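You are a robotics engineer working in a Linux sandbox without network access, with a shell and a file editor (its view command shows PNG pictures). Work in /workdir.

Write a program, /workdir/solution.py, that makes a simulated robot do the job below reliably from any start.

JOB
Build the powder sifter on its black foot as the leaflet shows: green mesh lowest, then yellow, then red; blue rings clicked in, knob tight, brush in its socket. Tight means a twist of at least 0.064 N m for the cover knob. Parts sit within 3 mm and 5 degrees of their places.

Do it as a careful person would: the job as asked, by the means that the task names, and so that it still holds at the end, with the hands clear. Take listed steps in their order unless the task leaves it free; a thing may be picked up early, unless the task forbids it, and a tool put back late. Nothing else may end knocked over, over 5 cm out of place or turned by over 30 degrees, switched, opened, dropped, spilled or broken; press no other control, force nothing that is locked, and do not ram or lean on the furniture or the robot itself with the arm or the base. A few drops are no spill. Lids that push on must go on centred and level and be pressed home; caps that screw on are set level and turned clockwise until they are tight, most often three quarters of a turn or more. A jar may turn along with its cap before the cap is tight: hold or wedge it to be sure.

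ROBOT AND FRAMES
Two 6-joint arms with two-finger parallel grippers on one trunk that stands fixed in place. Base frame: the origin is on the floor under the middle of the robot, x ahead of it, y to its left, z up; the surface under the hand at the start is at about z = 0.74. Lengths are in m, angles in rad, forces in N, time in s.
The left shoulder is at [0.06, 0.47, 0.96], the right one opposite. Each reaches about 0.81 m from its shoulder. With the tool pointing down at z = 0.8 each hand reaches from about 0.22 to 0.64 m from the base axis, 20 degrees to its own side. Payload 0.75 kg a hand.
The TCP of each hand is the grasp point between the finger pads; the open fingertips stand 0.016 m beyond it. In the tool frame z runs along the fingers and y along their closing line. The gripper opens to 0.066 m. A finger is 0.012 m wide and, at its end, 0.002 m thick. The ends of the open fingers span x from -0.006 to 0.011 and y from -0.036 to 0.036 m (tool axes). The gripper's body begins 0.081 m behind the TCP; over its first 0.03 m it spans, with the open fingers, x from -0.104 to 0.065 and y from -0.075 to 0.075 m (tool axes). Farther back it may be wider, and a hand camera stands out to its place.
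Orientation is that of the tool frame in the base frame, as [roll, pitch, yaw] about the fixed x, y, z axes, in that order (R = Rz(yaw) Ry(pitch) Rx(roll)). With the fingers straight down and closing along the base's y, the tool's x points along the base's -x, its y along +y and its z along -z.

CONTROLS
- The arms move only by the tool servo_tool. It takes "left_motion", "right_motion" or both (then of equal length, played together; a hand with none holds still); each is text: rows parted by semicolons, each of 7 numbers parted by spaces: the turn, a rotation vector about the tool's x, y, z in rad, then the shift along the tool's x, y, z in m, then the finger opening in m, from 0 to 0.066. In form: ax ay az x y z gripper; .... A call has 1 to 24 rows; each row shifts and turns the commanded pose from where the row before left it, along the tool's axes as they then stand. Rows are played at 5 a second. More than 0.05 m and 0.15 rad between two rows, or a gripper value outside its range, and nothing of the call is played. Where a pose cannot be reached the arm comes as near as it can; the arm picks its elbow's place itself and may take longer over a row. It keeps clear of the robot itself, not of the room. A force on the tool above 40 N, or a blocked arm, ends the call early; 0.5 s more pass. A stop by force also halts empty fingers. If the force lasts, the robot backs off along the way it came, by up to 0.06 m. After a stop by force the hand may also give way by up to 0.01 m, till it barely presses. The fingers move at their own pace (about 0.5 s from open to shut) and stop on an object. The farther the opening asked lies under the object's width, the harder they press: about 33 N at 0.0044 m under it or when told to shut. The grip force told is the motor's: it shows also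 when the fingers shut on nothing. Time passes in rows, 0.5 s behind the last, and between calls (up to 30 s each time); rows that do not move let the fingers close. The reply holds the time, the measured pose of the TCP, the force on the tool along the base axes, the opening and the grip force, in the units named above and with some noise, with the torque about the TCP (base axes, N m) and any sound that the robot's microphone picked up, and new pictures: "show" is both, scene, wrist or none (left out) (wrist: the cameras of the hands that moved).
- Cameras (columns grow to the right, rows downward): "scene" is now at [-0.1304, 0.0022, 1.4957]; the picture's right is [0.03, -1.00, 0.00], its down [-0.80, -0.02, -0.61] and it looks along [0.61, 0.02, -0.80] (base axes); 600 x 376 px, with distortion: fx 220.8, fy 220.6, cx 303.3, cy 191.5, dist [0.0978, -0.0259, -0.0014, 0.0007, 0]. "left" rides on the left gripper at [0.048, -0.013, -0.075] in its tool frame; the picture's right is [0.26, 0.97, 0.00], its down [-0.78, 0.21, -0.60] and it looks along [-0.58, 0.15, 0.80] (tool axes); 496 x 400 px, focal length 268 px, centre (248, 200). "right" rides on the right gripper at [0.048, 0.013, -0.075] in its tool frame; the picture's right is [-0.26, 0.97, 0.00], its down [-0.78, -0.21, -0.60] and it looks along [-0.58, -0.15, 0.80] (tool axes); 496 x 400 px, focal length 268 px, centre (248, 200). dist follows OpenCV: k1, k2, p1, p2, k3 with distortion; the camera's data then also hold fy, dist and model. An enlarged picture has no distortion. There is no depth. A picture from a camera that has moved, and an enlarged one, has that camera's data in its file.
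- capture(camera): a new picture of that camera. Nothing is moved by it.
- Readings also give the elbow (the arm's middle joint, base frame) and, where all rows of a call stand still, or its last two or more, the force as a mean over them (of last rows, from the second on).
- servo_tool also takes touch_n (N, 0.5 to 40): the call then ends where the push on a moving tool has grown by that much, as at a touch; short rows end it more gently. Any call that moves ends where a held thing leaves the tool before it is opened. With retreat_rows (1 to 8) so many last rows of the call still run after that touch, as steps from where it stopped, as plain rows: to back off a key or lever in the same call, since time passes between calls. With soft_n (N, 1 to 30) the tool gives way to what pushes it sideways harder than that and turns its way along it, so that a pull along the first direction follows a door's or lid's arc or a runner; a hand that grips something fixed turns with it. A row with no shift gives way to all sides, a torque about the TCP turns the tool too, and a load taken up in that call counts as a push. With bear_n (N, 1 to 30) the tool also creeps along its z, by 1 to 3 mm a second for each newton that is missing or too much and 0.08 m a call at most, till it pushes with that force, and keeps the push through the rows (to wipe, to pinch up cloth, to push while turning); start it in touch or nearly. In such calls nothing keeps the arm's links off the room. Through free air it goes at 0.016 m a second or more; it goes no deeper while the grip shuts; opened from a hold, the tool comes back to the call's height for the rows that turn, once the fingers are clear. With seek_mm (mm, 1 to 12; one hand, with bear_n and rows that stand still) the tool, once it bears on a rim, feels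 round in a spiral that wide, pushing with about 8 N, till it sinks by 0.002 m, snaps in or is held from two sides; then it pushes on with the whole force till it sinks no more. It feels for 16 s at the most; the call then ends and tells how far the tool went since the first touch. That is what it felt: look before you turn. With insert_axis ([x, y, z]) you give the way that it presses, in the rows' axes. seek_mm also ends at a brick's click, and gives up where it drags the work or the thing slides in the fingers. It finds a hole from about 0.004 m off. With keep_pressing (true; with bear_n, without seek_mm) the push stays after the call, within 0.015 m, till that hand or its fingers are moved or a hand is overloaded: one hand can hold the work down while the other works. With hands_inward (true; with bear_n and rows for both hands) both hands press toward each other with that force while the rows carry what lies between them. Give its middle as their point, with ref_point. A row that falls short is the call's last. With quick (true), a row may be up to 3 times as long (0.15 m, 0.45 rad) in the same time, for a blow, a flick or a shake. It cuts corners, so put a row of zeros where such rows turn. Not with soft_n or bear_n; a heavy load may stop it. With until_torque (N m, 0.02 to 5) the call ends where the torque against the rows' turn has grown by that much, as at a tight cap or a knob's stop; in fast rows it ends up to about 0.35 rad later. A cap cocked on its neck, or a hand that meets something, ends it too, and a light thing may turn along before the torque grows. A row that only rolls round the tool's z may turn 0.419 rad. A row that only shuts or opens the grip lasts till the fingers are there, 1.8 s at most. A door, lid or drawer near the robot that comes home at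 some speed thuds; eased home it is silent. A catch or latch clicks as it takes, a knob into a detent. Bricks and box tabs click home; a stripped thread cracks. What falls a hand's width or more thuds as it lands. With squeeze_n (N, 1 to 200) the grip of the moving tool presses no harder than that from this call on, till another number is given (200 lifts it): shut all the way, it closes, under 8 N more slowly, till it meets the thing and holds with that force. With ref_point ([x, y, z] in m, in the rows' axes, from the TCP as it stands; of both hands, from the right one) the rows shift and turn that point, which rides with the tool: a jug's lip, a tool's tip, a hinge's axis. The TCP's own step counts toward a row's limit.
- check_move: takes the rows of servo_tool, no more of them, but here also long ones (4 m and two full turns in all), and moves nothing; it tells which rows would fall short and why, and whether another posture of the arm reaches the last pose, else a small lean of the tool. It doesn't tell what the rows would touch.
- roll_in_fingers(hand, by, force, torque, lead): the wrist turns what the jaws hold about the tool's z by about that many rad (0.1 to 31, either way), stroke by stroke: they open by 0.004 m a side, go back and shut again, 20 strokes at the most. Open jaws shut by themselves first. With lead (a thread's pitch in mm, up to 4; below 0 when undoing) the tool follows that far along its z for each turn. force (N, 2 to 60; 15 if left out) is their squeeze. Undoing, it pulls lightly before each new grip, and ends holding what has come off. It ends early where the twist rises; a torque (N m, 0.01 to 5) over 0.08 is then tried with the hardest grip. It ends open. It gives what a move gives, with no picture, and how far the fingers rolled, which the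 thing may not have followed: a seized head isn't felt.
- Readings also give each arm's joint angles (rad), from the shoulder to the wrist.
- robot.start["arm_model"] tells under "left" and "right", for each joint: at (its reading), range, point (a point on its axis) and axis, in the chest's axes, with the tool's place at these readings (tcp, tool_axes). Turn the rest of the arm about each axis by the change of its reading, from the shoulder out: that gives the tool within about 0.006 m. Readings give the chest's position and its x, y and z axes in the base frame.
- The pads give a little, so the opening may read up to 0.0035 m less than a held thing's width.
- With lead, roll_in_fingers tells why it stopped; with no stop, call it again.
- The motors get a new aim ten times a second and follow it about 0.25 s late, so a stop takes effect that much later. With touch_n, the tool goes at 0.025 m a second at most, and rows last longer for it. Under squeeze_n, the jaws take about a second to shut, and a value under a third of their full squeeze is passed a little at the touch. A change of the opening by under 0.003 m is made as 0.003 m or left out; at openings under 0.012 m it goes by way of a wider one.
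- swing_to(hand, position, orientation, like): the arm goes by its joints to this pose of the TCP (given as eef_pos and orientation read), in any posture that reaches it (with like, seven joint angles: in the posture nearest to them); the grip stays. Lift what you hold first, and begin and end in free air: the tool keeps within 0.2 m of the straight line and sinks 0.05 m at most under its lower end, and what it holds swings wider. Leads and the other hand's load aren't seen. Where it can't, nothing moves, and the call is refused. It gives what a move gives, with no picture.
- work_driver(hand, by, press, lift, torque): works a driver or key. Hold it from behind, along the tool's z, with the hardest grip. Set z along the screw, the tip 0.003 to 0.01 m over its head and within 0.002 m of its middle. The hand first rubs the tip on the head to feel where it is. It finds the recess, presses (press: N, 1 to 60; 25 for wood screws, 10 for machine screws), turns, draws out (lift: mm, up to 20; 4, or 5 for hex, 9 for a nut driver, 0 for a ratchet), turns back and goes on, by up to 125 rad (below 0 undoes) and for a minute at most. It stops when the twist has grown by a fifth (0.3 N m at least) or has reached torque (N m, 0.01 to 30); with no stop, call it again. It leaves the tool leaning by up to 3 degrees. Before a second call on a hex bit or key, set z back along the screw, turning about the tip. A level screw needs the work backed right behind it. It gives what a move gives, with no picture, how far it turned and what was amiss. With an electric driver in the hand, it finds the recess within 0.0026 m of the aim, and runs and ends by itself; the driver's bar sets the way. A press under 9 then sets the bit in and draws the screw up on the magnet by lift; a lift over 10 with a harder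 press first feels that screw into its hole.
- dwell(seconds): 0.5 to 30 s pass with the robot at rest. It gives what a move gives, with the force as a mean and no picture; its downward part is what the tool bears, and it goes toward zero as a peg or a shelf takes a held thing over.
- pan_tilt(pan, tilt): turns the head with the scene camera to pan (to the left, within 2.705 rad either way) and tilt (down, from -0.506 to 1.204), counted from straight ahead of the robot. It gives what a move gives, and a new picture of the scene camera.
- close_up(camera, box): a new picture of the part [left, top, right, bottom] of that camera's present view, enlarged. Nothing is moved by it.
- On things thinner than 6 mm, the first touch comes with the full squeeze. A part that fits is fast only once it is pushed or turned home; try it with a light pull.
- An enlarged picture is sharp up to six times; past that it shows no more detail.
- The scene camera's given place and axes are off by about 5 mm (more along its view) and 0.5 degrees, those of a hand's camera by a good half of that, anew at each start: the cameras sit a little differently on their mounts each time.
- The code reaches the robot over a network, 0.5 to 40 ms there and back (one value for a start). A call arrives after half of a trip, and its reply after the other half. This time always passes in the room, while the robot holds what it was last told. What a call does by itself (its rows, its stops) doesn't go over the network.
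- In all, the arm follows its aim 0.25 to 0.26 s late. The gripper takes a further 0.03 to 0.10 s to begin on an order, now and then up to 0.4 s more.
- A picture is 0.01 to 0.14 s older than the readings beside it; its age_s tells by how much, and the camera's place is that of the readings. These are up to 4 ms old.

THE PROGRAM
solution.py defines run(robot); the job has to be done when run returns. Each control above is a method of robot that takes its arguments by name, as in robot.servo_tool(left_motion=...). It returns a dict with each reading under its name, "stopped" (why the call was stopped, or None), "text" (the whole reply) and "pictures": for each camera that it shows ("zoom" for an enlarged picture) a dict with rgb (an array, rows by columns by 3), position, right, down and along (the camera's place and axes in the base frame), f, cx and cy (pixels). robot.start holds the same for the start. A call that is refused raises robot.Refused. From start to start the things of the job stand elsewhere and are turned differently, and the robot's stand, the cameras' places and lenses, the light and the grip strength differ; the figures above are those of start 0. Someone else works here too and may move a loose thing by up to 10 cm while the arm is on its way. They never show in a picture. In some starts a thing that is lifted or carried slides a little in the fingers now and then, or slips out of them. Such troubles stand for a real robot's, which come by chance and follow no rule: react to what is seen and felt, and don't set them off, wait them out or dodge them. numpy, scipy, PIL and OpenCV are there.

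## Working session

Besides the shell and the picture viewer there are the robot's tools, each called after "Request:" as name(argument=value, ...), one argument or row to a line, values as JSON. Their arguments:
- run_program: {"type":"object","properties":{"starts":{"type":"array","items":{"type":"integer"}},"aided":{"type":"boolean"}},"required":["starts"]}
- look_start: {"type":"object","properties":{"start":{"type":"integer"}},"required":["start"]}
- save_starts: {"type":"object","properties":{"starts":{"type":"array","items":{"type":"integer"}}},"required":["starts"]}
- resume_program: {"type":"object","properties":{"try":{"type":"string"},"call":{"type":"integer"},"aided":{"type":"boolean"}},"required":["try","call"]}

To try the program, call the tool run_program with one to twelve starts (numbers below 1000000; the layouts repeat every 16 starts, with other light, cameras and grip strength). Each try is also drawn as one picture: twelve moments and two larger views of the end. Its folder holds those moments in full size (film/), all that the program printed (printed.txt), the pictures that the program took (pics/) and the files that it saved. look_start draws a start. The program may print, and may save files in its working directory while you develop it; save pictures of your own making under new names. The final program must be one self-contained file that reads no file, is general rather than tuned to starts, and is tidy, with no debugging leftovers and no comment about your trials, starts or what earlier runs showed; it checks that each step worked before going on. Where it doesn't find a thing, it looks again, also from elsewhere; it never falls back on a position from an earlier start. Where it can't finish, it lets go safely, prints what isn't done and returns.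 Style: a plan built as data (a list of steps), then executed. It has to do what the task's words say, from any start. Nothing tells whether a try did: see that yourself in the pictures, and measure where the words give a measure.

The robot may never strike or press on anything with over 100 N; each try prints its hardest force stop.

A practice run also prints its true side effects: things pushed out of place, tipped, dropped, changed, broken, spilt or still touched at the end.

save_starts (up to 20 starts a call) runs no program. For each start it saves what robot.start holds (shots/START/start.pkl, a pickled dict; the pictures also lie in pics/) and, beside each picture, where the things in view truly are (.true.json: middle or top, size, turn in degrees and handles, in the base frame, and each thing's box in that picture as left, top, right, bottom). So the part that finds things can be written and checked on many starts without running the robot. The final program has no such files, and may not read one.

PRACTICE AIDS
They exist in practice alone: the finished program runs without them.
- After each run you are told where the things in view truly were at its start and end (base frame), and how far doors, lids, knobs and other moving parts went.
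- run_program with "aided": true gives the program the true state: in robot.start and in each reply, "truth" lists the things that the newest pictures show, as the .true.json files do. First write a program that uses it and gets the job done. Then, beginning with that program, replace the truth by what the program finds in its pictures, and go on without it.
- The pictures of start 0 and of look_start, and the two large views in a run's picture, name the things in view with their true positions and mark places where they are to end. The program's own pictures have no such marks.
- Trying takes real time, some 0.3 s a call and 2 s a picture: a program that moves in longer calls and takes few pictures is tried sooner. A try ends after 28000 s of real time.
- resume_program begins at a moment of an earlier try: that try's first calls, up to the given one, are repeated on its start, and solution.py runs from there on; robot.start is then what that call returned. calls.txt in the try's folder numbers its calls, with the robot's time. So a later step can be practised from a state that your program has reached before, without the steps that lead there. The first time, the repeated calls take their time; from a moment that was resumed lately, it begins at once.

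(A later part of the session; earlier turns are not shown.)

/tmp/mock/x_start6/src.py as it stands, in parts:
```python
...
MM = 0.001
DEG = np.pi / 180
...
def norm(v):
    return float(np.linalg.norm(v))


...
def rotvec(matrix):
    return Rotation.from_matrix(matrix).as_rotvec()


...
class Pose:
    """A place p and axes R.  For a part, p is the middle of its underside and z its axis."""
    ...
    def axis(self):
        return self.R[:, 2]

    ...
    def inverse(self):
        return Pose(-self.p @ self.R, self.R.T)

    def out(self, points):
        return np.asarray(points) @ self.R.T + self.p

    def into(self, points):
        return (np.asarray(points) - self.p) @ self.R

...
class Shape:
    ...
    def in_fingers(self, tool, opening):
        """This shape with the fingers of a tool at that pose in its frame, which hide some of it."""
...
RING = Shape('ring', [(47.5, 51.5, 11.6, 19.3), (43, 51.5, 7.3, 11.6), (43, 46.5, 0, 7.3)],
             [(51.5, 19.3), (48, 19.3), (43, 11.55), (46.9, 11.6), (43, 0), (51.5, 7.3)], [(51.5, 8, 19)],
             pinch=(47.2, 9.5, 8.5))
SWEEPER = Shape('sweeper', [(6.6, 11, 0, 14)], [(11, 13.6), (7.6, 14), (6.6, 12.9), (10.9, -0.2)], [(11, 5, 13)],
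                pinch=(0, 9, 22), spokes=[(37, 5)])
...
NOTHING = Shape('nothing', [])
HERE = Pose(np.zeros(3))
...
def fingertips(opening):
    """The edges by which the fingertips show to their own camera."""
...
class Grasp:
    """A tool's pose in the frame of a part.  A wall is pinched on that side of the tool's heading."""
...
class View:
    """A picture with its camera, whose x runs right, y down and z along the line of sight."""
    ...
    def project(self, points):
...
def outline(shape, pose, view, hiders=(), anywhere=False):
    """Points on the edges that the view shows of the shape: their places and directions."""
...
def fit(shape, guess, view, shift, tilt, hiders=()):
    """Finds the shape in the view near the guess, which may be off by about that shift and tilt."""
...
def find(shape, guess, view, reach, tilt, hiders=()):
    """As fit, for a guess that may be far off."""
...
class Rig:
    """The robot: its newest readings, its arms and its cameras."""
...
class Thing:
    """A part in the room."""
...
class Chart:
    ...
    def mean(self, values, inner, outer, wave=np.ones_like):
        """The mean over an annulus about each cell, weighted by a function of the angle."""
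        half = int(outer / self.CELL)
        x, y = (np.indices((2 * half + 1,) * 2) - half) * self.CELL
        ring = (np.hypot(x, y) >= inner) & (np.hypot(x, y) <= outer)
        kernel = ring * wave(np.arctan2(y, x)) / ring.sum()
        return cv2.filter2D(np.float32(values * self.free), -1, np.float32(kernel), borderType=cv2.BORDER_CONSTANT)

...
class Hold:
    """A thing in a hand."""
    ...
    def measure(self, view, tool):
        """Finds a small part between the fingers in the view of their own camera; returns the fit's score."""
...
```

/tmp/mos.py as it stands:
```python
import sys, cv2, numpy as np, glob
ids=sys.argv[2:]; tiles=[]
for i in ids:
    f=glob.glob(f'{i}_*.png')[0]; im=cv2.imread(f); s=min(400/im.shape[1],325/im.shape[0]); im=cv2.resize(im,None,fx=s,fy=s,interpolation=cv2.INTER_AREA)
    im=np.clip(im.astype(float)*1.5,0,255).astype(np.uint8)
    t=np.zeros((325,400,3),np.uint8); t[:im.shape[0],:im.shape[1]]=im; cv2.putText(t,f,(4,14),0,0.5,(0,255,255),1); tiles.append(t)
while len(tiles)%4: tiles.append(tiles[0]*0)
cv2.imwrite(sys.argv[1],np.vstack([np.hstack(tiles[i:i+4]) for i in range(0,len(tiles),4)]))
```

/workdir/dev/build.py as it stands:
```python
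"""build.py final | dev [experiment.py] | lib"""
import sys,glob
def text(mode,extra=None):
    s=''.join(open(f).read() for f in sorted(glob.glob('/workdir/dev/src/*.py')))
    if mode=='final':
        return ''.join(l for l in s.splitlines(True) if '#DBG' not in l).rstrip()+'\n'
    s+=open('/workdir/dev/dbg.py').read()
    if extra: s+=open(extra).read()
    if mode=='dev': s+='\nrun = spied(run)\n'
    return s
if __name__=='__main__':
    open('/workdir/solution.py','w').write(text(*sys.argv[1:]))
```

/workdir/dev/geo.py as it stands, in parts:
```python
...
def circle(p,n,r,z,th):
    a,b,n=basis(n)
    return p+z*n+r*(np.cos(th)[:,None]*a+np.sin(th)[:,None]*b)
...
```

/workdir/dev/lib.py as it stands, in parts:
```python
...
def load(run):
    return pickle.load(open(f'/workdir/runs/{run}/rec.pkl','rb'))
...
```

View /tmp/m.png

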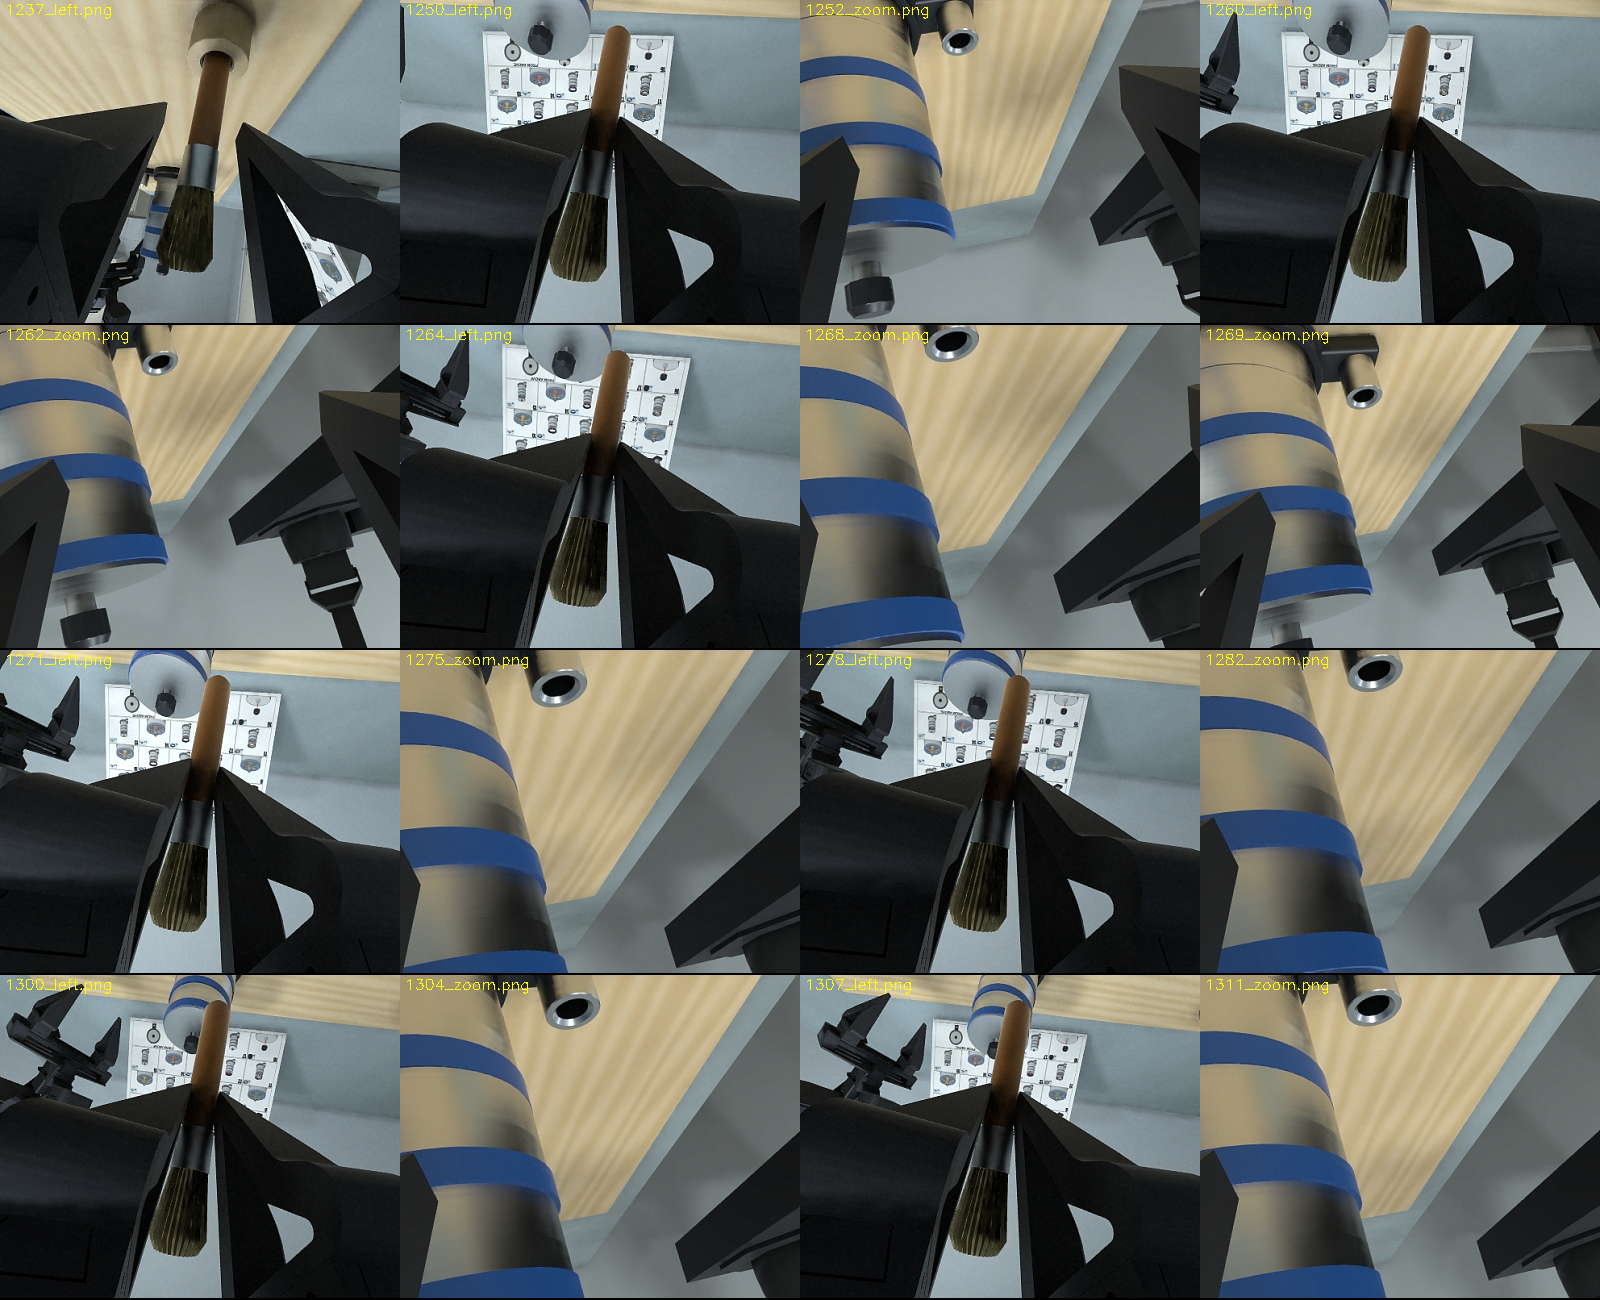

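```bash
cd /workdir/runs/032_start1015; python - <<'EOF'
import glob, json, os
fs=sorted(glob.glob('pics/*.json'),key=lambda f:int(os.path.basename(f).split('_')[0]))
last=None
for f in fs:
    n=int(os.path.basename(f).split('_')[0])
    if not (640<=n<=960 or 1222<=n<=1460): continue
    j=json.load(open(f)); p=j.get('position')
    if p!=last and p and p[0]>0 and (n<960 or 'left' in f): print(os.path.basename(f)[:-5],'%.3f %.3f %.3f'%tuple(p),end=' | ')
    last=p
EOF
echo; awk '$1>=640 && $1<=900{k=$4; if(k==p){c++} else {if(p!="")printf "%s:%s:%s*%d ", f,int(t),substr(p,1,2),c; p=k; c=1; f=$1; t=$2}}' calls.txt
```

```text
647_zoom 0.458 0.185 1.056 | 660_left 0.334 0.376 1.030 | 663_zoom 0.511 0.545 0.871 | 665_zoom 0.502 0.484 0.859 | 668_zoom 0.548 0.456 0.838 | 670_zoom 0.546 0.451 0.835 | 672_zoom 0.546 0.442 0.820 | 680_zoom 0.481 -0.238 1.099 | 684_left 0.468 0.047 1.020 | 685_left 0.468 0.047 1.020 | 686_zoom 0.481 -0.237 1.099 | 689_zoom 0.465 0.075 1.026 | 691_left 0.465 0.075 1.026 | 693_zoom 0.481 -0.237 1.099 | 696_zoom 0.446 0.096 1.052 | 698_left 0.446 0.096 1.052 | 700_zoom 0.482 -0.237 1.099 | 701_zoom 0.482 -0.237 1.099 | 703_zoom 0.448 0.101 1.058 | 705_left 0.448 0.101 1.058 | 707_zoom 0.482 -0.237 1.099 | 710_zoom 0.445 0.117 1.050 | 711_left 0.445 0.117 1.050 | 712_left 0.445 0.117 1.050 | 713_zoom 0.482 -0.237 1.098 | 718_zoom 0.445 -0.232 1.056 | 719_zoom 0.444 -0.232 1.056 | 722_left 0.457 0.122 1.115 | 723_left 0.457 0.122 1.115 | 724_zoom 0.444 -0.232 1.057 | 737_zoom 0.345 -0.006 0.887 | 740_zoom 0.356 -0.026 0.825 | 742_zoom 0.354 -0.029 0.821 | 744_zoom 0.352 -0.031 0.803 | 751_zoom 0.441 0.217 1.099 | 752_zoom 0.441 0.217 1.099 | 756_right 0.456 -0.063 1.014 | 757_zoom 0.442 0.217 1.100 | 759_zoom 0.463 -0.062 0.986 | 760_zoom 0.463 -0.062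 0.986 | 761_zoom 0.442 0.216 1.100 | 764_zoom 0.461 -0.059 0.978 | 766_zoom 0.442 0.216 1.100 | 770_zoom 0.461 -0.059 0.972 | 771_zoom 0.443 0.216 1.100 | 777_zoom 0.462 -0.058 0.984 | 778_zoom 0.462 -0.058 0.984 | 779_zoom 0.443 0.216 1.100 | 783_zoom 0.459 -0.061 1.005 | 784_zoom 0.443 0.216 1.100 | 787_zoom 0.463 -0.063 0.979 | 789_zoom 0.443 0.216 1.100 | 793_zoom 0.460 -0.061 0.977 | 795_zoom 0.443 0.216 1.100 | 799_zoom 0.459 -0.061 0.967 | 800_zoom 0.443 0.216 1.100 | 804_zoom 0.460 -0.062 0.963 | 805_zoom 0.443 0.216 1.100 | 812_zoom 0.443 0.216 1.099 | 813_zoom 0.443 0.216 1.099 | 817_zoom 0.488 0.206 0.899 | 820_zoom 0.555 0.232 0.842 | 822_zoom 0.553 0.231 0.812 | 829_zoom 0.441 -0.223 1.098 | 834_zoom 0.441 -0.223 1.098 | 836_zoom 0.442 -0.223 1.098 | 838_zoom 0.442 -0.223 1.098 | 841_zoom 0.442 -0.223 1.098 | 842_zoom 0.442 -0.223 1.098 | 855_zoom 0.315 -0.011 0.918 | 858_zoom 0.339 -0.052 0.841 | 860_zoom 0.336 -0.058 0.837 | 863_zoom 0.334 -0.059 0.814 | 870_zoom 0.442 0.217 1.099 | 871_zoom 0.442 0.217 1.099 | 874_zoom 0.442 0.216 1.099 | 876_zoom 0.442 0.216 1.100 | 878_zoom 0.443 0.216 1.100 | 880_zoom 0.443 0.216 1.100 | 882_zoom 0.443 0.216 1.100 | 886_zoom 0.443 0.216 1.100 | 889_zoom 0.475 -0.485 0.879 | 892_zoom 0.504 -0.457 0.822 | 894_zoom 0.505 -0.457 0.804 | 901_zoom 0.442 0.216 1.129 | 902_zoom 0.442 0.216 1.130 | 905_right 0.458 -0.060 1.043 | 906_zoom 0.442 0.216 1.130 | 908_zoom 0.464 -0.061 1.015 | 909_zoom 0.443 0.216 1.130 | 911_zoom 0.459 -0.061 1.006 | 912_zoom 0.443 0.216 1.130 | 914_zoom 0.460 -0.061 1.008 | 915_zoom 0.443 0.216 1.130 | 917_zoom 0.460 -0.061 0.997 | 918_zoom 0.443 0.216 1.130 | 922_zoom 0.443 0.216 1.130 | 925_zoom 0.373 0.117 0.970 | 926_zoom 0.373 0.117 0.969 | 927_zoom 0.373 0.117 0.969 | 931_zoom 0.370 -0.125 0.964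 | 932_zoom 0.370 -0.125 0.964 | 936_right 0.438 -0.081 1.030 | 937_zoom 0.438 -0.081 1.030 | 941_right 0.508 -0.095 0.993 | 945_right 0.476 -0.077 0.989 | 949_right 0.452 -0.048 0.990 | 953_right 0.442 -0.014 0.987 | 957_right 0.444 0.008 0.985 | 1237_left 0.602 0.477 0.854 | 1250_left 0.359 0.079 1.140 | 1251_left 0.359 0.079 1.140 | 1260_left 0.359 0.080 1.141 | 1261_left 0.359 0.079 1.141 | 1264_left 0.334 0.073 1.139 | 1266_left 0.334 0.073 1.139 | 1271_left 0.311 0.074 1.152 | 1278_left 0.296 0.066 1.147 | 1285_left 0.282 0.066 1.172 | 1287_left 0.282 0.066 1.172 | 1293_left 0.266 0.058 1.163 | 1300_left 0.251 0.058 1.180 | 1307_left 0.233 0.053 1.174 | 1308_left 0.233 0.053 1.174 | 1320_left 0.232 0.051 1.206 | 1321_left 0.232 0.051 1.206 | 1324_left 0.206 0.050 1.198 | 1331_left 0.181 0.050 1.188 | 1333_left 0.181 0.050 1.188 | 1344_left 0.184 0.051 1.215 | 1354_left 0.184 0.051 1.216 | 1355_left 0.184 0.051 1.216 | 1358_left 0.156 0.052 1.198 | 1366_left 0.134 0.050 1.182 | 1368_left 0.134 0.050 1.182 | 1373_left 0.115 0.044 1.165 | 1380_left 0.098 0.041 1.154 | 1387_left 0.082 0.037 1.147 | 1394_left 0.069 0.043 1.156 | 1401_left 0.057 0.052 1.184 | 1404_left 0.057 0.052 1.184 | 1408_left 0.039 0.050 1.177 | 1410_left 0.039 0.050 1.177 | 1415_left 0.021 0.045 1.163 | 
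640:659:cl*2 642:659:ca*2 644:659:cl*2 646:663:se*1 647:663:cl*2 649:663:ca*2 651:663:cl*2 653:667:se*1 654:667:cl*2 656:667:ca*2 658:668:cl*2 660:672:se*1 661:672:cl*1 662:672:ca*2 664:673:cl*3 667:674:sw*2 669:675:cl*2 671:677:sw*2 673:678:ca*2 675:679:cl*1 676:681:sw*3 679:687:se*4 683:693:sw*3 686:698:se*1 687:698:cl*1 688:700:sw*1 689:703:se*1 690:703:cl*1 691:706:se*1 692:706:cl*1 693:708:se*1 694:708:cl*1 695:709:se*3 698:715:sw*2 700:718:se*1 701:718:cl*3 704:719:sw*2 706:721:ca*1 707:721:cl*1 708:724:se*1 709:724:cl*4 713:728:se*1 714:728:cl*5 719:730:se*1 720:730:cl*5 725:732:se*1 726:732:cl*5 731:736:se*1 732:736:cl*3 735:739:se*1 736:739:cl*5 741:743:se*1 742:743:cl*5 747:745:se*1 748:745:cl*4 752:746:se*1 753:746:cl*5 758:748:se*2 760:751:sw*1 761:751:cl*3 764:754:sw*1 765:755:se*1 766:755:cl*1 767:757:sw*1 768:760:se*1 769:760:cl*1 770:762:se*1 771:762:cl*1 772:762:se*3 775:767:sw*2 777:770:se*1 778:770:cl*2 780:771:sw*2 782:773:cl*1 783:776:se*1 784:776:cl*1 785:780:se*1 786:780:cl*1 787:782:sw*2 789:783:cl*2 791:784:sw*4 795:792:se*4 799:797:sw*3 802:803:se*1 803:803:cl*1 804:805:sw*1 805:808:se*1 806:808:cl*1 807:811:se*1 808:811:cl*1 809:813:se*1 810:813:cl*1 811:814:se*3 814:819:sw*2 816:822:se*1 817:822:cl*2 819:823:sw*2 821:825:cl*1 822:828:se*1 823:828:cl*1 824:831:se*1 825:831:cl*1 826:835:se*1 827:835:cl*1 828:836:se*1 829:836:cl*1 830:837:se*2 832:841:sw*1 833:841:cl*1 834:843:sw*1 835:844:se*1 836:845:cl*1 837:846:sw*1 838:849:se*1 839:849:cl*1 840:850:se*1 841:850:cl*1 842:852:se*3 845:857:sw*2 847:858:cl*2 849:859:sw*2 851:861:ca*1 852:861:cl*1 853:864:se*1 854:864:cl*2 856:868:se*1 857:868:cl*2 859:871:se*1 860:871:cl*2 862:873:se*1 863:873:cl*2 865:874:se*2 867:878:sw*1 868:878:cl*1 869:880:sw*2 871:881:cl*3 874:884:sw*2 876:887:se*1 877:887:cl*3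 880:889:sw*1 881:889:se*1 882:889:ca*1 883:890:cl*1 884:891:se*3 887:894:ca*1 888:895:se*3 891:896:ca*1 892:897:se*3 895:898:ca*1 896:899:se*3 899:901:ca*1 
```

```bash
cd /workdir/runs/032_start1015/pics; python /tmp/mos.py /tmp/m.png 663 672 684 686 689 693 698 700 707 711 713 724 822 834 836 838
```

```text
(no output)
```

View /tmp/m.png

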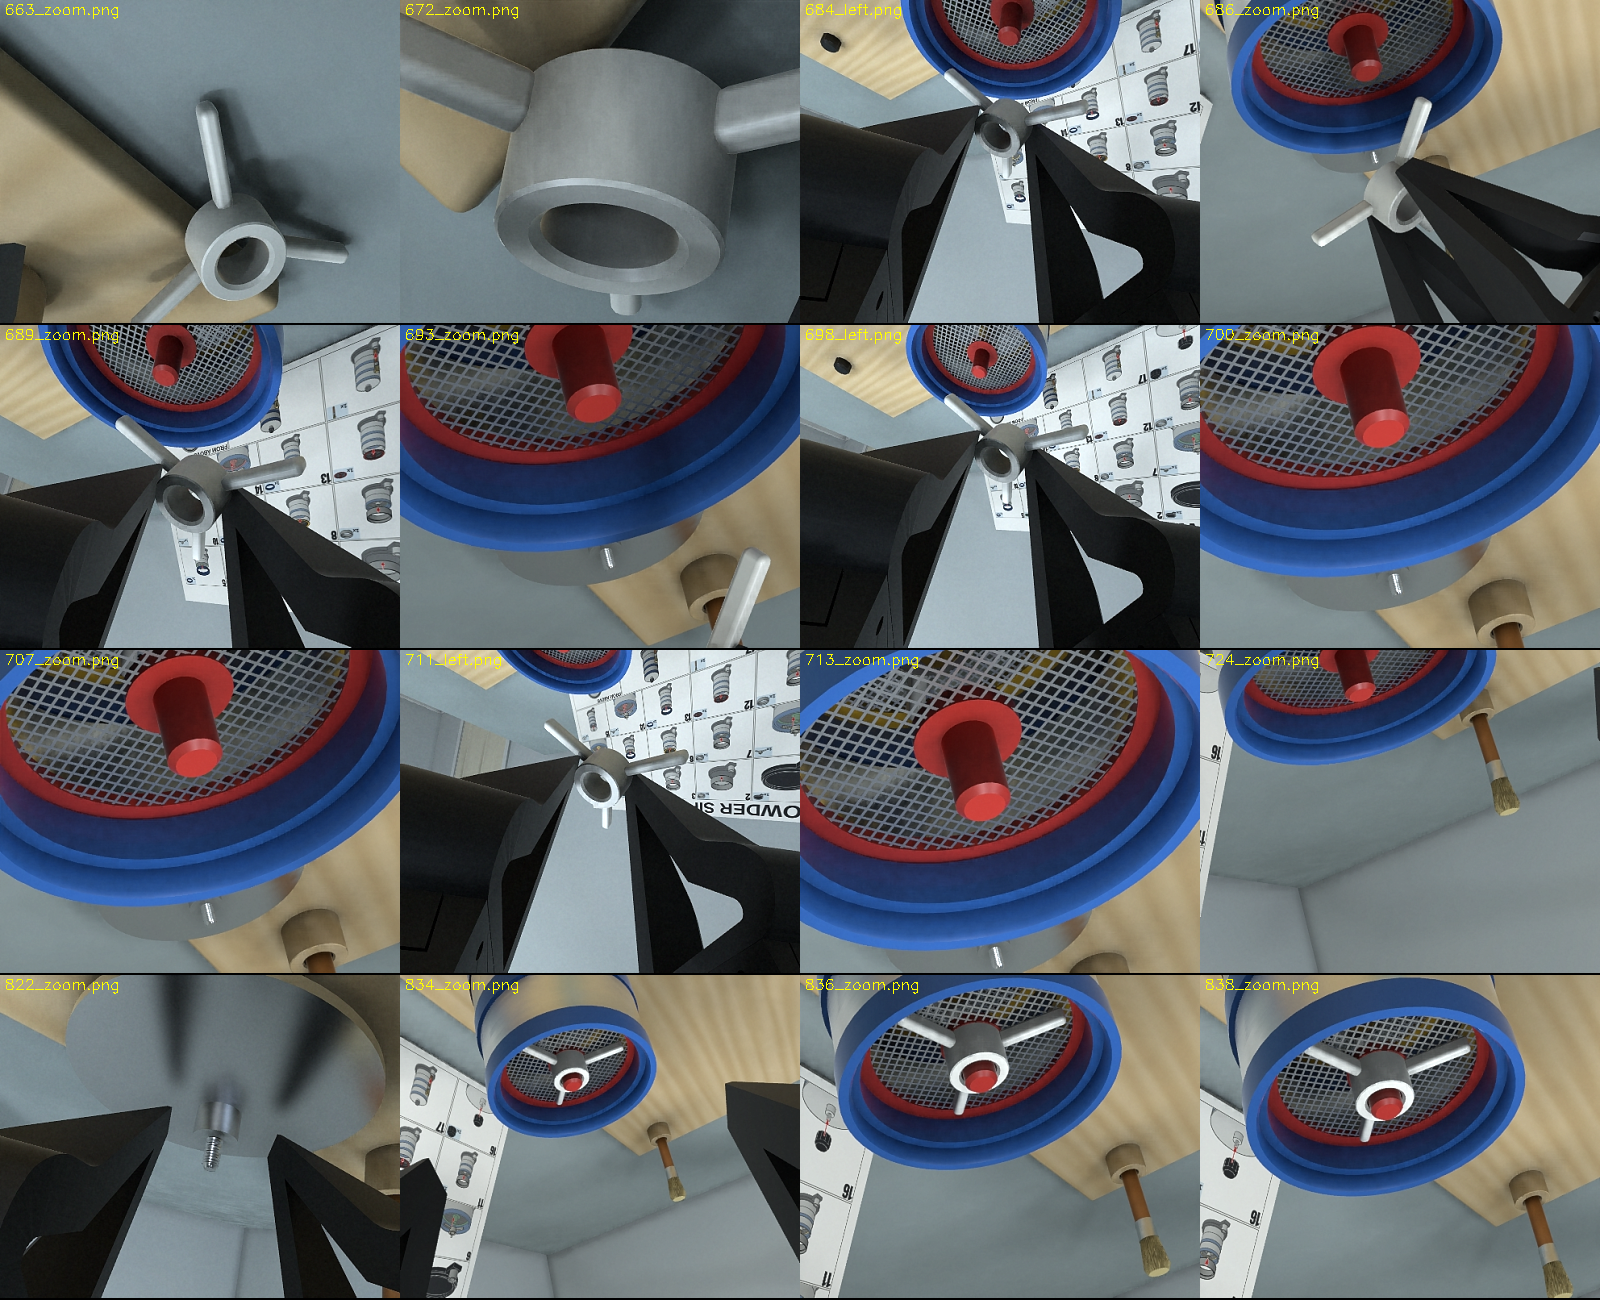

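```bash
cd /workdir/dev; cat > t56.py <<'EOF'
import sys, pickle, glob
sys.path.insert(0,'/workdir/dev')
import build as _b
exec(compile(_b.text('lib'),'src','exec'))
for f in sorted(glob.glob('/workdir/runs/03[01]_start*/rec.pkl')+glob.glob('/workdir/runs/02[5-9]_start*/rec.pkl')):
    R=pickle.load(open(f,'rb')); out={'near':[], 'far':[]}
    for v in R['views']:
        if 'tool' not in v: continue
        t=Pose(*v['tool']); a=Pose(*v['arms'][v['camera']][0]); an=t*a.inverse()
        if norm(t.p-a.p)<1e-9: continue
        kind='far' if v['arms'][v['camera']][2]>0.06 else 'near'
        out[kind].append((norm(t.p-a.p)*1e3, norm(rotvec(an.R))/DEG))
    print(f.split('/')[-2], *['%s n%d med %.0f max %.0f mm, med %.1f max %.1f deg |'%(k,len(o),np.median(np.array(o)[:,0]),np.max(np.array(o)[:,0]),np.median(np.array(o)[:,1]),np.max(np.array(o)[:,1])) for k,o in out.items() if o])
EOF
python t56.py; cat src/c_vision.py
```

```text
026_start700 near n149 med 14 max 19 mm, med 1.9 max 7.4 deg | far n211 med 17 max 29 mm, med 4.8 max 7.1 deg |
026_start701 near n5 med 7 max 7 mm, med 3.3 max 3.4 deg | far n62 med 10 max 25 mm, med 2.9 max 3.5 deg |
026_start702 near n17 med 6 max 8 mm, med 2.6 max 3.0 deg | far n129 med 8 max 20 mm, med 2.4 max 3.9 deg |
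026_start703 near n20 med 8 max 14 mm, med 3.3 max 4.1 deg | far n145 med 12 max 23 mm, med 3.9 max 4.5 deg |
026_start704 near n25 med 4 max 7 mm, med 2.6 max 2.7 deg | far n179 med 9 max 22 mm, med 1.8 max 3.2 deg |
026_start705 far n80 med 13 max 39 mm, med 2.8 max 3.7 deg |
026_start706 near n17 med 4 max 12 mm, med 1.4 max 3.2 deg | far n104 med 8 max 17 mm, med 2.2 max 3.1 deg |
026_start707 near n15 med 9 max 17 mm, med 1.1 max 2.0 deg | far n162 med 7 max 12 mm, med 1.0 max 2.2 deg |
027_start701 near n12 med 6 max 7 mm, med 3.4 max 3.5 deg | far n72 med 9 max 26 mm, med 2.7 max 3.6 deg |
027_start702 near n21 med 7 max 10 mm, med 2.4 max 2.7 deg | far n200 med 7 max 20 mm, med 2.4 max 4.1 deg |
027_start705 near n17 med 8 max 11 mm, med 3.1 max 3.3 deg | far n146 med 5 max 23 mm, med 2.9 max 4.0 deg |
027_start706 near n17 med 7 max 13 mm, med 1.4 max 3.3 deg | far n127 med 10 max 18 mm, med 2.4 max 3.8 deg |
027_start708 near n15 med 5 max 12 mm, med 1.5 max 3.2 deg | far n159 med 7 max 18 mm, med 0.9 max 3.1 deg |
027_start709 far n45 med 5 max 11 mm, med 1.0 max 1.5 deg |
027_start710 near n13 med 2 max 6 mm, med 1.6 max 1.8 deg | far n147 med 5 max 19 mm, med 1.6 max 2.2 deg |
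027_start711 near n23 med 4 max 10 mm, med 3.0 max 3.5 deg | far n178 med 11 max 21 mm, med 3.3 max 4.7 deg |
029_start813 near n38 med 8 max 15 mm, med 3.0 max 3.4 deg | far n201 med 9 max 23 mm, med 3.2 max 3.9 deg |
030_start313 near n35 med 5 max 15 mm, med 5.8 max 10.9 deg | far n162 med 18 max 31 mm, med 5.2 max 6.3 deg |
030_start498 near n35 med 5 max 12 mm, med 1.7 max 4.3 deg | far n163 med 8 max 16 mm, med 2.5 max 3.2 deg |
030_start511 near n28 med 7 max 15 mm, med 3.8 max 4.4 deg | far n149 med 12 max 25 mm, med 3.9 max 4.6 deg |
030_start813 near n26 med 7 max 15 mm, med 3.0 max 3.3 deg | far n147 med 9 max 23 mm, med 3.1 max 3.9 deg |
031_start912 near n33 med 3 max 6 mm, med 2.6 max 2.7 deg | far n165 med 9 max 24 mm, med 1.9 max 3.1 deg |
031_start913 near n32 med 9 max 16 mm, med 3.5 max 5.1 deg | far n162 med 5 max 17 mm, med 3.2 max 4.4 deg |
031_start914 near n28 med 5 max 13 mm, med 3.3 max 6.4 deg | far n179 med 9 max 17 mm, med 2.6 max 3.5 deg |
031_start915 near n27 med 6 max 15 mm, med 1.8 max 3.3 deg | far n164 med 7 max 10 mm, med 1.4 max 2.5 deg |
031_start916 near n27 med 5 max 16 mm, med 1.8 max 3.3 deg | far n157 med 7 max 12 mm, med 1.5 max 3.3 deg |
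031_start917 near n27 med 3 max 8 mm, med 1.8 max 3.0 deg | far n148 med 5 max 9 mm, med 1.0 max 2.1 deg |
031_start918 near n29 med 3 max 9 mm, med 1.6 max 1.8 deg | far n166 med 5 max 12 mm, med 1.6 max 2.3 deg |
031_start919 near n34 med 4 max 15 mm, med 3.1 max 3.5 deg | far n174 med 10 max 16 mm, med 3.3 max 5.5 deg |
031_start920 near n34 med 8 max 19 mm, med 5.9 max 6.2 deg | far n174 med 5 max 21 mm, med 2.3 max 6.0 deg |
031_start921 near n32 med 6 max 17 mm, med 5.7 max 8.7 deg | far n183 med 18 max 31 mm, med 5.2 max 6.3 deg |
031_start922 near n34 med 5 max 9 mm, med 2.8 max 3.2 deg | far n166 med 6 max 31 mm, med 2.9 max 3.2 deg |
031_start923 near n45 med 3 max 9 mm, med 1.8 max 4.5 deg | far n172 med 7 max 19 mm, med 3.4 max 3.7 deg |

# ------------------------------------------------------------------ vision

class View:
    """A picture with its camera, whose x runs right, y down and z along the line of sight."""

    def __init__(self, picture):
        self.rgb = picture['rgb']
        self.size = np.array(self.rgb.shape[1::-1])
        axes = np.column_stack([picture[k] for k in ('right', 'down', 'along')])
        self.pose = Pose(picture['position'], Rotation.from_matrix(axes).as_matrix())
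        self.f = np.array([picture['f'], picture.get('fy', picture['f'])])
        self.centre = np.array([picture['cx'], picture['cy']]) - 0.5
        self.dist = np.array(picture.get('dist', np.zeros(5)), float)
        self.blinds = []

    @cached_property
    def tones(self):
        """The picture in square-root brightness, which evens out the grain."""
        return cv2.GaussianBlur(np.sqrt(self.rgb.astype(np.float32) / 255), (0, 0), 0.7)

    @cached_property
    def grain(self):
        return float(np.percentile(np.linalg.norm(self.tones[::3, 2:] - self.tones[::3, :-2], axis=-1), 40)) / 2

    def within(self, frame):
        """The same view, with its places told in another frame."""
        view, change = copy.copy(self), frame.inverse()
        view.pose, view.blinds = change * self.pose, [(shape, change * pose) for shape, pose in self.blinds]
        return view

    def project(self, points):
        local = self.pose.into(points)
        xy = local[..., :2] / np.maximum(local[..., 2:], 1e-3)
        if self.dist.any():
            k1, k2, p1, p2, k3 = self.dist
            x, y = xy[..., 0], xy[..., 1]
            r2 = np.minimum(x * x + y * y, 2.6)
            gain = 1 + r2 * (k1 + r2 * (k2 + r2 * k3))
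            xy = np.stack([x * gain + 2 * p1 * x * y + p2 * (r2 + 2 * x * x),
                           y * gain + p1 * (r2 + 2 * y * y) + 2 * p2 * x * y], -1)
        return xy * self.f + self.centre

    def on_level(self, pixel, z):
        """The point at height z that shows at the pixel; for pictures with no distortion."""
        ray = self.pose.R @ np.append((np.asarray(pixel) - self.centre) / self.f, 1.0)
        return self.pose.p + ray * (z - self.pose.p[2]) / ray[2]

    def scale(self, point):
        """Pixels for each metre at the point."""
        return self.f[0] / max(self.pose.into(point)[2], 0.03)

    def holds(self, pixels, margin=2):
        return np.all((pixels >= margin) & (pixels <= self.size - 1 - margin), axis=-1)

    def box_round(self, points):
        """The box to enlarge so that it just holds the points; None if that would gain little."""
        pixels = np.clip(self.project(np.asarray(points)), 0, self.size)
        share = max((np.ptp(pixels, axis=0) / self.size).max(), 1 / 6)
        half = self.size * share / 2
        middle = np.clip((pixels.min(0) + pixels.max(0)) / 2, half, self.size - half)
        return np.concatenate([middle - half, middle + half]).round(1).tolist() if share < 0.87 else None


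def sample(image, pixels):
    """Values of the image at any array of fractional pixels."""
    flat = pixels.reshape(-1, 2).astype(np.float32)
    padded = np.concatenate([flat, np.zeros((-len(flat) % 1024, 2), np.float32)]).reshape(-1, 1024, 2)
    values = cv2.remap(image, padded, None, cv2.INTER_LINEAR, borderMode=cv2.BORDER_REPLICATE)
    return values.reshape((-1,) + image.shape[2:])[:len(flat)].reshape(pixels.shape[:-1] + image.shape[2:])


def hidden_by(shape, pose, points, eye):
    """Which of the points the shape hides from the eye."""
    start, eye = pose.into(points), pose.into(eye)
    ray = unit(eye - start)
    rise = np.where(abs(ray[:, 2]) < 1e-6, 1e-6, ray[:, 2])
    a = (ray[:, :2] ** 2).sum(1) + 1e-12
    b = (ray[:, :2] * start[:, :2]).sum(1)
    c = (start[:, :2] ** 2).sum(1)
    hidden = np.zeros(len(points), bool)
    for inner, outer, low, high in shape.tubes + np.array([0.25, -0.25, 0.15, -0.15]) * MM:
        ends = np.sort([(low - start[:, 2]) / rise, (high - start[:, 2]) / rise], axis=0)
        first, last = np.maximum(ends[0], 0.6 * MM), ends[1]
        nearest, at_first, at_last = (a * t * t + 2 * b * t + c
                                      for t in (np.clip(-b / a, first, np.maximum(first, last)), first, last))
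        hidden |= (last > first) & (nearest < outer ** 2) & (np.maximum(at_first, at_last) > inner ** 2)
    for faces in shape.hulls:
        at_start, at_eye = start @ faces[:, :3].T + faces[:, 3], faces[:, :3] @ eye + faces[:, 3]
        crossing = at_start / (at_start - at_eye + 1e-12)
        hidden |= (np.where(at_start > at_eye, crossing, 0).max(1, initial=0)
                   < np.where(at_start > at_eye, 1, crossing).min(1, initial=1))
    return hidden


def outline(shape, pose, view, hiders=(), anywhere=False):
    """Points on the edges that the view shows of the shape: their places and directions."""
    spacing = max(5.0 / view.scale(pose.p), 0.35 * MM)
    points, ways = [], []
    for r, z in shape.rims:
        angle = np.linspace(0, 2 * np.pi, int(np.clip(2 * np.pi * r / spacing, 16, 130)), endpoint=False)
        cos, sin = np.cos(angle), np.sin(angle)
        points.append(np.column_stack([r * cos, r * sin, z + 0 * cos]))
        ways.append(np.column_stack([-sin, cos, 0 * cos]))
    eye = pose.into(view.pose.p)
    for r, low, high in shape.walls:
        if norm(eye[:2]) > 1.1 * r:
            z = np.linspace(low, high, int(np.clip((high - low) / spacing, 2, 24)) + 2)[1:-1]
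            for side in (-1, 1):
                points.append(r * heading(azimuth_of(eye) + side * np.arccos(r / norm(eye[:2]))) + z[:, None] * UP)
                ways.append(np.tile(UP, (len(z), 1)))
    for start, end in shape.lines:
        points.append(np.linspace(start, end, int(np.clip(norm(end - start) / spacing, 4, 30)) + 2)[1:-1])
        ways.append(np.tile(unit(end - start), (len(points[-1]), 1)))
    points, ways = pose.out(np.vstack(points)), np.vstack(ways) @ pose.R.T
    pixels = view.project(points)
    seen = (view.holds(pixels, 3) | anywhere) & (view.pose.into(points)[:, 2] > 0.015)
    for body, place in [(shape, pose), *hiders, *(() if anywhere else view.blinds)]:
        seen &= ~hidden_by(body, place, points, view.pose.p)
    return points[seen], ways[seen]


class EdgeSearch:
    """The edges found across a shape's outline, and how a change of pose would shift that outline.

    A change is five numbers: a shift, and turns about the base's x and y through the shape's middle.
    """
    KEPT = 6

    def __init__(self, shape, pose, view, hiders, spread):
        points, ways = outline(shape, pose, view, hiders)
        if len(points) < 15:
            raise Setback('the %s is out of sight' % shape.name)
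        pixels = view.project(points)
        along = unit(view.project(points + 1e-5 * ways) - pixels)
        across = np.column_stack([along[:, 1], -along[:, 0]])
        pull = np.column_stack([((view.project(points + 1e-5 * e) - pixels) * across).sum(1) / 1e-5 for e in np.eye(3)])
        self.middle = pose.raised(shape.middle).p
        self.slopes = np.hstack([pull, np.cross(points - self.middle, pull)[:, :2]])
        self.reach = np.ceil(np.clip(2.2 * np.percentile(np.linalg.norm(self.slopes * spread, axis=1), 75), 4, 70))
        self.found, self.strength = self.scan(view, pixels, along, across)

    def scan(self, view, pixels, along, across):
        """For each point, how many pixels across from it the cleanest edges lie, and how strong they are."""
        steps = np.arange(-self.reach - 1, self.reach + 1.1, 0.5)
        lines = pixels[:, None] + steps[:, None] * across[:, None]
        strips = np.stack([sample(view.tones, lines + t * along[:, None]) for t in (-2.4, -0.8, 0.8, 2.4)])
        rises = strips[:, :, 2:] - strips[:, :, :-2]
        mean = rises.mean(0)
        power = np.linalg.norm(mean, axis=-1)
        clutter = np.linalg.norm(rises - mean, axis=-1).mean(0)
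        peak = (power[:, 1:-1] > power[:, :-2]) & (power[:, 1:-1] >= power[:, 2:]) & view.holds(lines[:, 2:-2])
        floor = max(min(2.0 * np.percentile(power, 40), 5.0 * view.grain), 0.003)
        clean = np.maximum(power - 0.7 * clutter - 0.4 * floor, 0)[:, 1:-1]
        strength = np.where(peak, clean / (clean + 1.5 * floor), 0)
        best = np.argsort(-strength, axis=1)[:, :self.KEPT]
        before, at, after = (np.take_along_axis(power, best + k, 1) for k in range(3))
        between = np.clip((before - after) / np.minimum(before - 2 * at + after, -1e-9), -1, 1)
        return steps[best + 2] + 0.25 * between, np.take_along_axis(strength, best, 1)

    def agreement(self, changes, blur):
        """For each change and point, the support by the best edge and the pixels that are missing to it."""
        gaps = self.found - (changes @ self.slopes.T)[..., None]
        support = self.strength * np.exp(-0.5 * (gaps / blur) ** 2)
        best = support.argmax(-1)[..., None]
        return np.take_along_axis(support, best, -1)[..., 0], np.take_along_axis(gaps, best, -1)[..., 0]

    def screen(self, changes, blur):
        """The summed support of very many changes, by table."""
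        steps = np.arange(-self.reach - 2, self.reach + 2)
        table = (self.strength[..., None] * np.exp(-0.5 * ((self.found[..., None] - steps) / blur) ** 2)).max(1)
        every = slice(None, None, max(1, len(table) // 220))
        index = np.clip(np.rint(changes @ self.slopes[every].T - steps[0]), 0, len(steps) - 1).astype(int)
        return table[every][np.arange(index.shape[1]), index].sum(1)

    def settle(self, changes, blurs, wanted, spread):
        """Draws each change to the edges near it, and weakly to the wanted change."""
        for blur in blurs:
            weights, gaps = self.agreement(changes, blur)
            weights = weights / (2.0 * blur) ** 2
            normal = (weights[:, None, :] * self.slopes.T) @ self.slopes + np.diag(spread ** -2.0)
            pulls = (weights * gaps) @ self.slopes + (wanted - changes) / spread ** 2
            changes = changes + np.linalg.solve(normal, pulls[..., None])[..., 0]
        return changes


def likely_places(shape, guess, view, reach, count, hiders=()):
    """Poses shifted across the line of sight, by up to reach, at which the outline best meets edges."""
    points, ways = outline(shape, guess, view, hiders, anywhere=True)
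    middle = guess.raised(shape.middle).p
    shrink = min(1.0, 1 / (view.scale(middle) * max(0.6 * MM, shape.radius / 45)))
    small = cv2.resize(view.tones, None, fx=shrink, fy=shrink, interpolation=cv2.INTER_AREA)
    small = cv2.GaussianBlur(small, (0, 0), 0.7)
    gx, gy = cv2.Sobel(small, cv2.CV_32F, 1, 0, ksize=1), cv2.Sobel(small, cv2.CV_32F, 0, 1, ksize=1)
    xx, xy, yy = (gx * gx).sum(-1), (gx * gy).sum(-1), (gy * gy).sum(-1)
    norming = xx + yy + 9 * max(np.median(xx + yy), 1e-5)
    span = int(np.ceil(reach * view.scale(middle) * shrink))
    pixels = (view.project(points) + 0.5) * shrink - 0.5
    along = unit(view.project(points + 1e-5 * ways) - view.project(points))
    pad = span + 1
    first, second = (np.pad(cv2.GaussianBlur(field / norming, (0, 0), 0.8), 2 * pad) for field in (yy - xx, -2 * xy))
    votes = np.zeros((2 * span + 1,) * 2, np.float32)
    for (u, v), (a, b) in zip(np.rint(pixels).astype(int), along):
        if -pad < u < small.shape[1] + pad - 1 and -pad < v < small.shape[0] + pad - 1:
            window = np.s_[v + 2 * pad - span:v + 2 * pad + span + 1, u + 2 * pad - span:u + 2 * pad + span + 1]
            votes += (a * a - b * b) * first[window] + 2 * a * b * second[window]
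    tops = np.argwhere(votes == cv2.dilate(votes, np.ones((9, 9), np.uint8)))
    tops = tops[np.argsort(-votes[tuple(tops.T)])[:count]]
    sight = unit(middle - view.pose.p)
    places = []
    for v, u in (tops - span) / shrink:
        shift = view.pose.R @ np.array([u, v, 0]) / view.scale(middle)
        places.append(guess.shifted(shift - sight * (shift @ sight)))
    return places


class Fit:
    """A fitted pose, the share of its outline that edges bear out, and the number of points on that outline."""

    def __init__(self, pose, score, count):
        self.pose, self.score, self.count = pose, score, count
        self.merit = score * np.sqrt(count)


def fit(shape, guess, view, shift, tilt, hiders=()):
    """Finds the shape in the view near the guess, which may be off by about that shift and tilt."""
    spread = np.concatenate([np.broadcast_to(shift, 3), np.broadcast_to(tilt, 2)]).astype(float)
    random = np.random.default_rng(0)
    first = guess.raised(shape.middle).p
    pose, tolerance = guess, spread
    for round_number in range(4):
        search = EdgeSearch(shape, pose, view, hiders, tolerance)
        wanted = np.concatenate([first - search.middle, swing_between(pose.axis, guess.axis)[:2]])
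        changes, coarse = np.zeros((1, 5)), 1.0
        if round_number < 2:
            coarse = max(search.reach / 14, 1.2)
            changes = random.normal(size=(9000, 5)) * tolerance * random.uniform(0.4, 1.15, (9000, 1))
            changes = changes[np.argsort(-search.screen(changes, coarse))[:48]]
            changes[-1] = 0
        changes = search.settle(changes, np.geomspace(coarse * 1.2, 0.6, 10), wanted, spread)
        support = search.agreement(changes, 0.8)[0]
        best = np.argmax(support.sum(1) - 0.6 * (((changes - wanted) / spread) ** 2).sum(1))
        pose = pose.turned(np.append(changes[best, 3:], 0), search.middle).shifted(changes[best, :3])
        tolerance = np.minimum(spread, np.array([2 * MM] * 3 + [2 * DEG] * 2)) * (1.0 if round_number == 0 else 0.15)
    record_fit(shape, guess, view, shift, tilt, hiders, Fit(pose, float(support[best].mean()), support.shape[1]))  #DBG
    return Fit(pose, float(support[best].mean()), support.shape[1])


def fits_from(guesses, shape, view, shift, tilt, hiders):
    """The fits from those of the guesses that the view shows."""
    fits = []
    for guess in guesses:
        try:
            fits.append(fit(shape, guess, view, shift, tilt, hiders))
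        except Setback:
            continue
    return fits


def find(shape, guess, view, reach, tilt, hiders=()):
    """As fit, for a guess that may be far off."""
    sight = abs(unit(guess.raised(shape.middle).p - view.pose.p))
    shift = min(0.25 * shape.radius, 4 * MM) + sight * min(0.4 * reach, 5 * MM)
    fits = fits_from(likely_places(shape, guess, view, reach, 3), shape, view, shift, tilt, hiders)
    if not fits:
        raise Setback('the %s is out of sight' % shape.name)
    return max(fits, key=lambda found: found.merit)


def share_shown(shape, found, view):
    """How much of a fitted shape's outline is neither hidden nor out of the picture."""
    return found.count / len(outline(shape, found.pose, view, anywhere=True)[0])


def find_askew(shape, seat, view, hiders):
    """The fits of a part that may have come to rest aslant over its seat; not edge-on, where it suits any line."""
    slants = [np.zeros(3)] + [tilt * DEG * heading(way * DEG) for tilt, way in product((16, 36), range(0, 360, 45))]
    poses = [seat.turned(slant, seat.p).shifted(0.4 * shape.radius * norm(slant) * UP) for slant in slants]
    guesses = [guess for pose in poses for guess in likely_places(shape, pose, view, 0.03, 3)]
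    shift = min(0.25 * shape.radius, 4 * MM) + 5 * MM * abs(unit(seat.p - view.pose.p))
    return [found for found in fits_from(guesses, shape, view, shift, 8 * DEG, hiders)
            if found.pose.axis @ unit(view.pose.p - found.pose.raised(shape.middle).p) > 0.07
            and share_shown(shape, found, view) > 0.6]
```

```bash
cd /workdir/dev; cat > t57.py <<'EOF'
import sys, pickle, glob, json
sys.path.insert(0,'/workdir/dev')
import build as _b
exec(compile(_b.text('lib'),'src','exec'))
D='/workdir/runs/032_start1015/pics/'
def pic(*ns):
    fs=[glob.glob(D+'%03d_*.png'%n)[0] for n in ns]
    j=json.load(open(fs[0][:-3]+'json')); j['rgb']=np.mean([cv2.imread(f)[...,::-1] for f in fs],0).round().astype(np.uint8); return View(j)
print([f.split('/')[-1] for f in sorted(glob.glob(D+'6[6-9]*.png'))][3:])
S0=pickle.load(open('/workdir/shots/7/start.pkl','rb'))
class Rb: start=S0
rig=Rig(Rb()); m0=rig.arms['left'].mount
def draw(view,items,name):
    im=np.clip(view.rgb[...,::-1]*1.5,0,255).astype(np.uint8); im=cv2.resize(im,None,fx=2,fy=2)
    for shape,pose,c in items:
        for u,v in view.project(outline(shape,pose,view)[0]): cv2.circle(im,(int(u*2+.5),int(v*2+.5)),1,c,-1)
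    return im
ims=[]
for ns in ((684,685),(691,692),(698,699)):
    v=pic(*ns); tool=v.pose*m0.inverse()
    f=fit(fingertips(0.0205),tool,v,2.5*MM,0.2*DEG); v.pose=tool*f.pose.inverse()*v.pose
    print(ns,'tool',tool.p,'lean %.1f'%(180-tool.tilt/DEG),'mount',tool.into(f.pose.p)*1e3,'%.2f'%f.score)
    v.blinds=[(NOTHING.in_fingers(HERE,0.0205),tool)]
    class A: width=0.0205; pose=tool
    items=[]
    for lean in (36,41,46):
        h=Hold(A,Thing(SWEEPER,HERE),Grasp(SWEEPER,0,lean*DEG,0))
        try: sc=h.measure(v,tool)
        except Setback as e: print(e); continue
        rel=h.nominal.inverse()*h.offset
        print('  lean',lean,'score %.2f'%sc,'rel',rel.p*1e3,rel.axis[:2]/DEG,'room',h.pose.p,h.pose.axis[:2]/DEG)
        if lean==41: items.append((SWEEPER,h.pose,(0,255,0)))
    ring=Pose([.539,-.010,.9083])
    for reach,tilt in ((0.006,2*DEG),(0.03,6*DEG)):
        r=find(RING,ring,v,reach,tilt); print('  ring',reach,(r.pose.p-ring.p)*1e3,r.pose.axis[:2]/DEG,'%.2f'%r.score)
    items.append((RING,r.pose,(0,0,255))); ims.append(draw(v,items,''))
cv2.imwrite('/tmp/m.png',np.hstack([i[:500,200:850] for i in ims]))
EOF
python t57.py
```

```text
['668_zoom.png', '670_zoom.png', '672_zoom.png', '680_zoom.png', '681_zoom.png', '684_left.png', '685_left.png', '686_zoom.png', '689_zoom.png', '690_zoom.png', '691_left.png', '692_left.png', '693_zoom.png', '694_zoom.png', '696_zoom.png', '697_zoom.png', '698_left.png', '699_left.png']
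(684, 685) tool [ 0.536  -0.0028  0.9893] lean 36.4 mount [ 2.3123 -1.189  -0.9509] 0.51
  lean 36 score 0.34 rel [0.8524 2.1063 6.6432] [-14.0793  -1.2209] room [ 0.5417 -0.0056  0.9718] [-11.0192   9.4437]
  lean 41 score 0.33 rel [-21.1703 -18.1382 -10.1343] [22.2517 -2.082 ] room [ 0.5105 -0.0031  0.957 ] [ 17.312  -20.0371]
  lean 46 score 0.33 rel [1.7154 2.2365 6.5209] [-21.0168  -0.9302] room [ 0.5416 -0.0054  0.9718] [-8.9492  7.7923]
  ring 0.006 [-1.6062 -0.6115  0.8549] [2.1377 2.1953] 0.74
  ring 0.03 [-1.5829 -0.6179  0.8552] [2.1849 2.2088] 0.74
(691, 692) tool [0.5334 0.0237 0.9989] lean 39.1 mount [ 2.5693 -1.198  -1.6253] 0.53
  lean 36 score 0.31 rel [-1.7432  2.3945  7.3444] [-6.0337 -0.4482] room [0.5376 0.0221 0.9823] [-5.4504  7.4148]
  lean 41 score 0.33 rel [1.2124 1.9112 6.3609] [-15.8619  -0.1218] room [0.539  0.02   0.9815] [-8.7622 11.068 ]
the sweeper is not seen in the fingers
  ring 0.006 [-0.763  -0.9241  0.9213] [2.3501 2.3093] 0.72
  ring 0.03 [-0.73   -0.9384  0.9141] [2.4071 2.3183] 0.72
(698, 699) tool [0.5144 0.0456 1.0225] lean 37.4 mount [ 2.5119 -1.1984 -1.4932] 0.57
  lean 36 score 0.34 rel [1.0816 2.0143 6.4098] [-14.2471  -0.9158] room [0.5202 0.0423 1.0049] [-11.0358  10.9882]
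  lean 41 score 0.33 rel [0.599  2.0043 6.5463] [-15.684   -0.8782] room [0.5195 0.043  1.0051] [-8.5708  8.6376]
  lean 46 score 0.31 rel [ -3.3802 -16.6612 -16.6202] [ 9.5345 -0.9733] room [0.5004 0.035  0.9833] [ 12.7755 -12.5372]
  ring 0.006 [ 0.0267 -0.4933  0.9096] [2.2896 2.2173] 0.69
  ring 0.03 [ 0.0349 -0.5027  0.905 ] [2.3183 2.2415] 0.68
```

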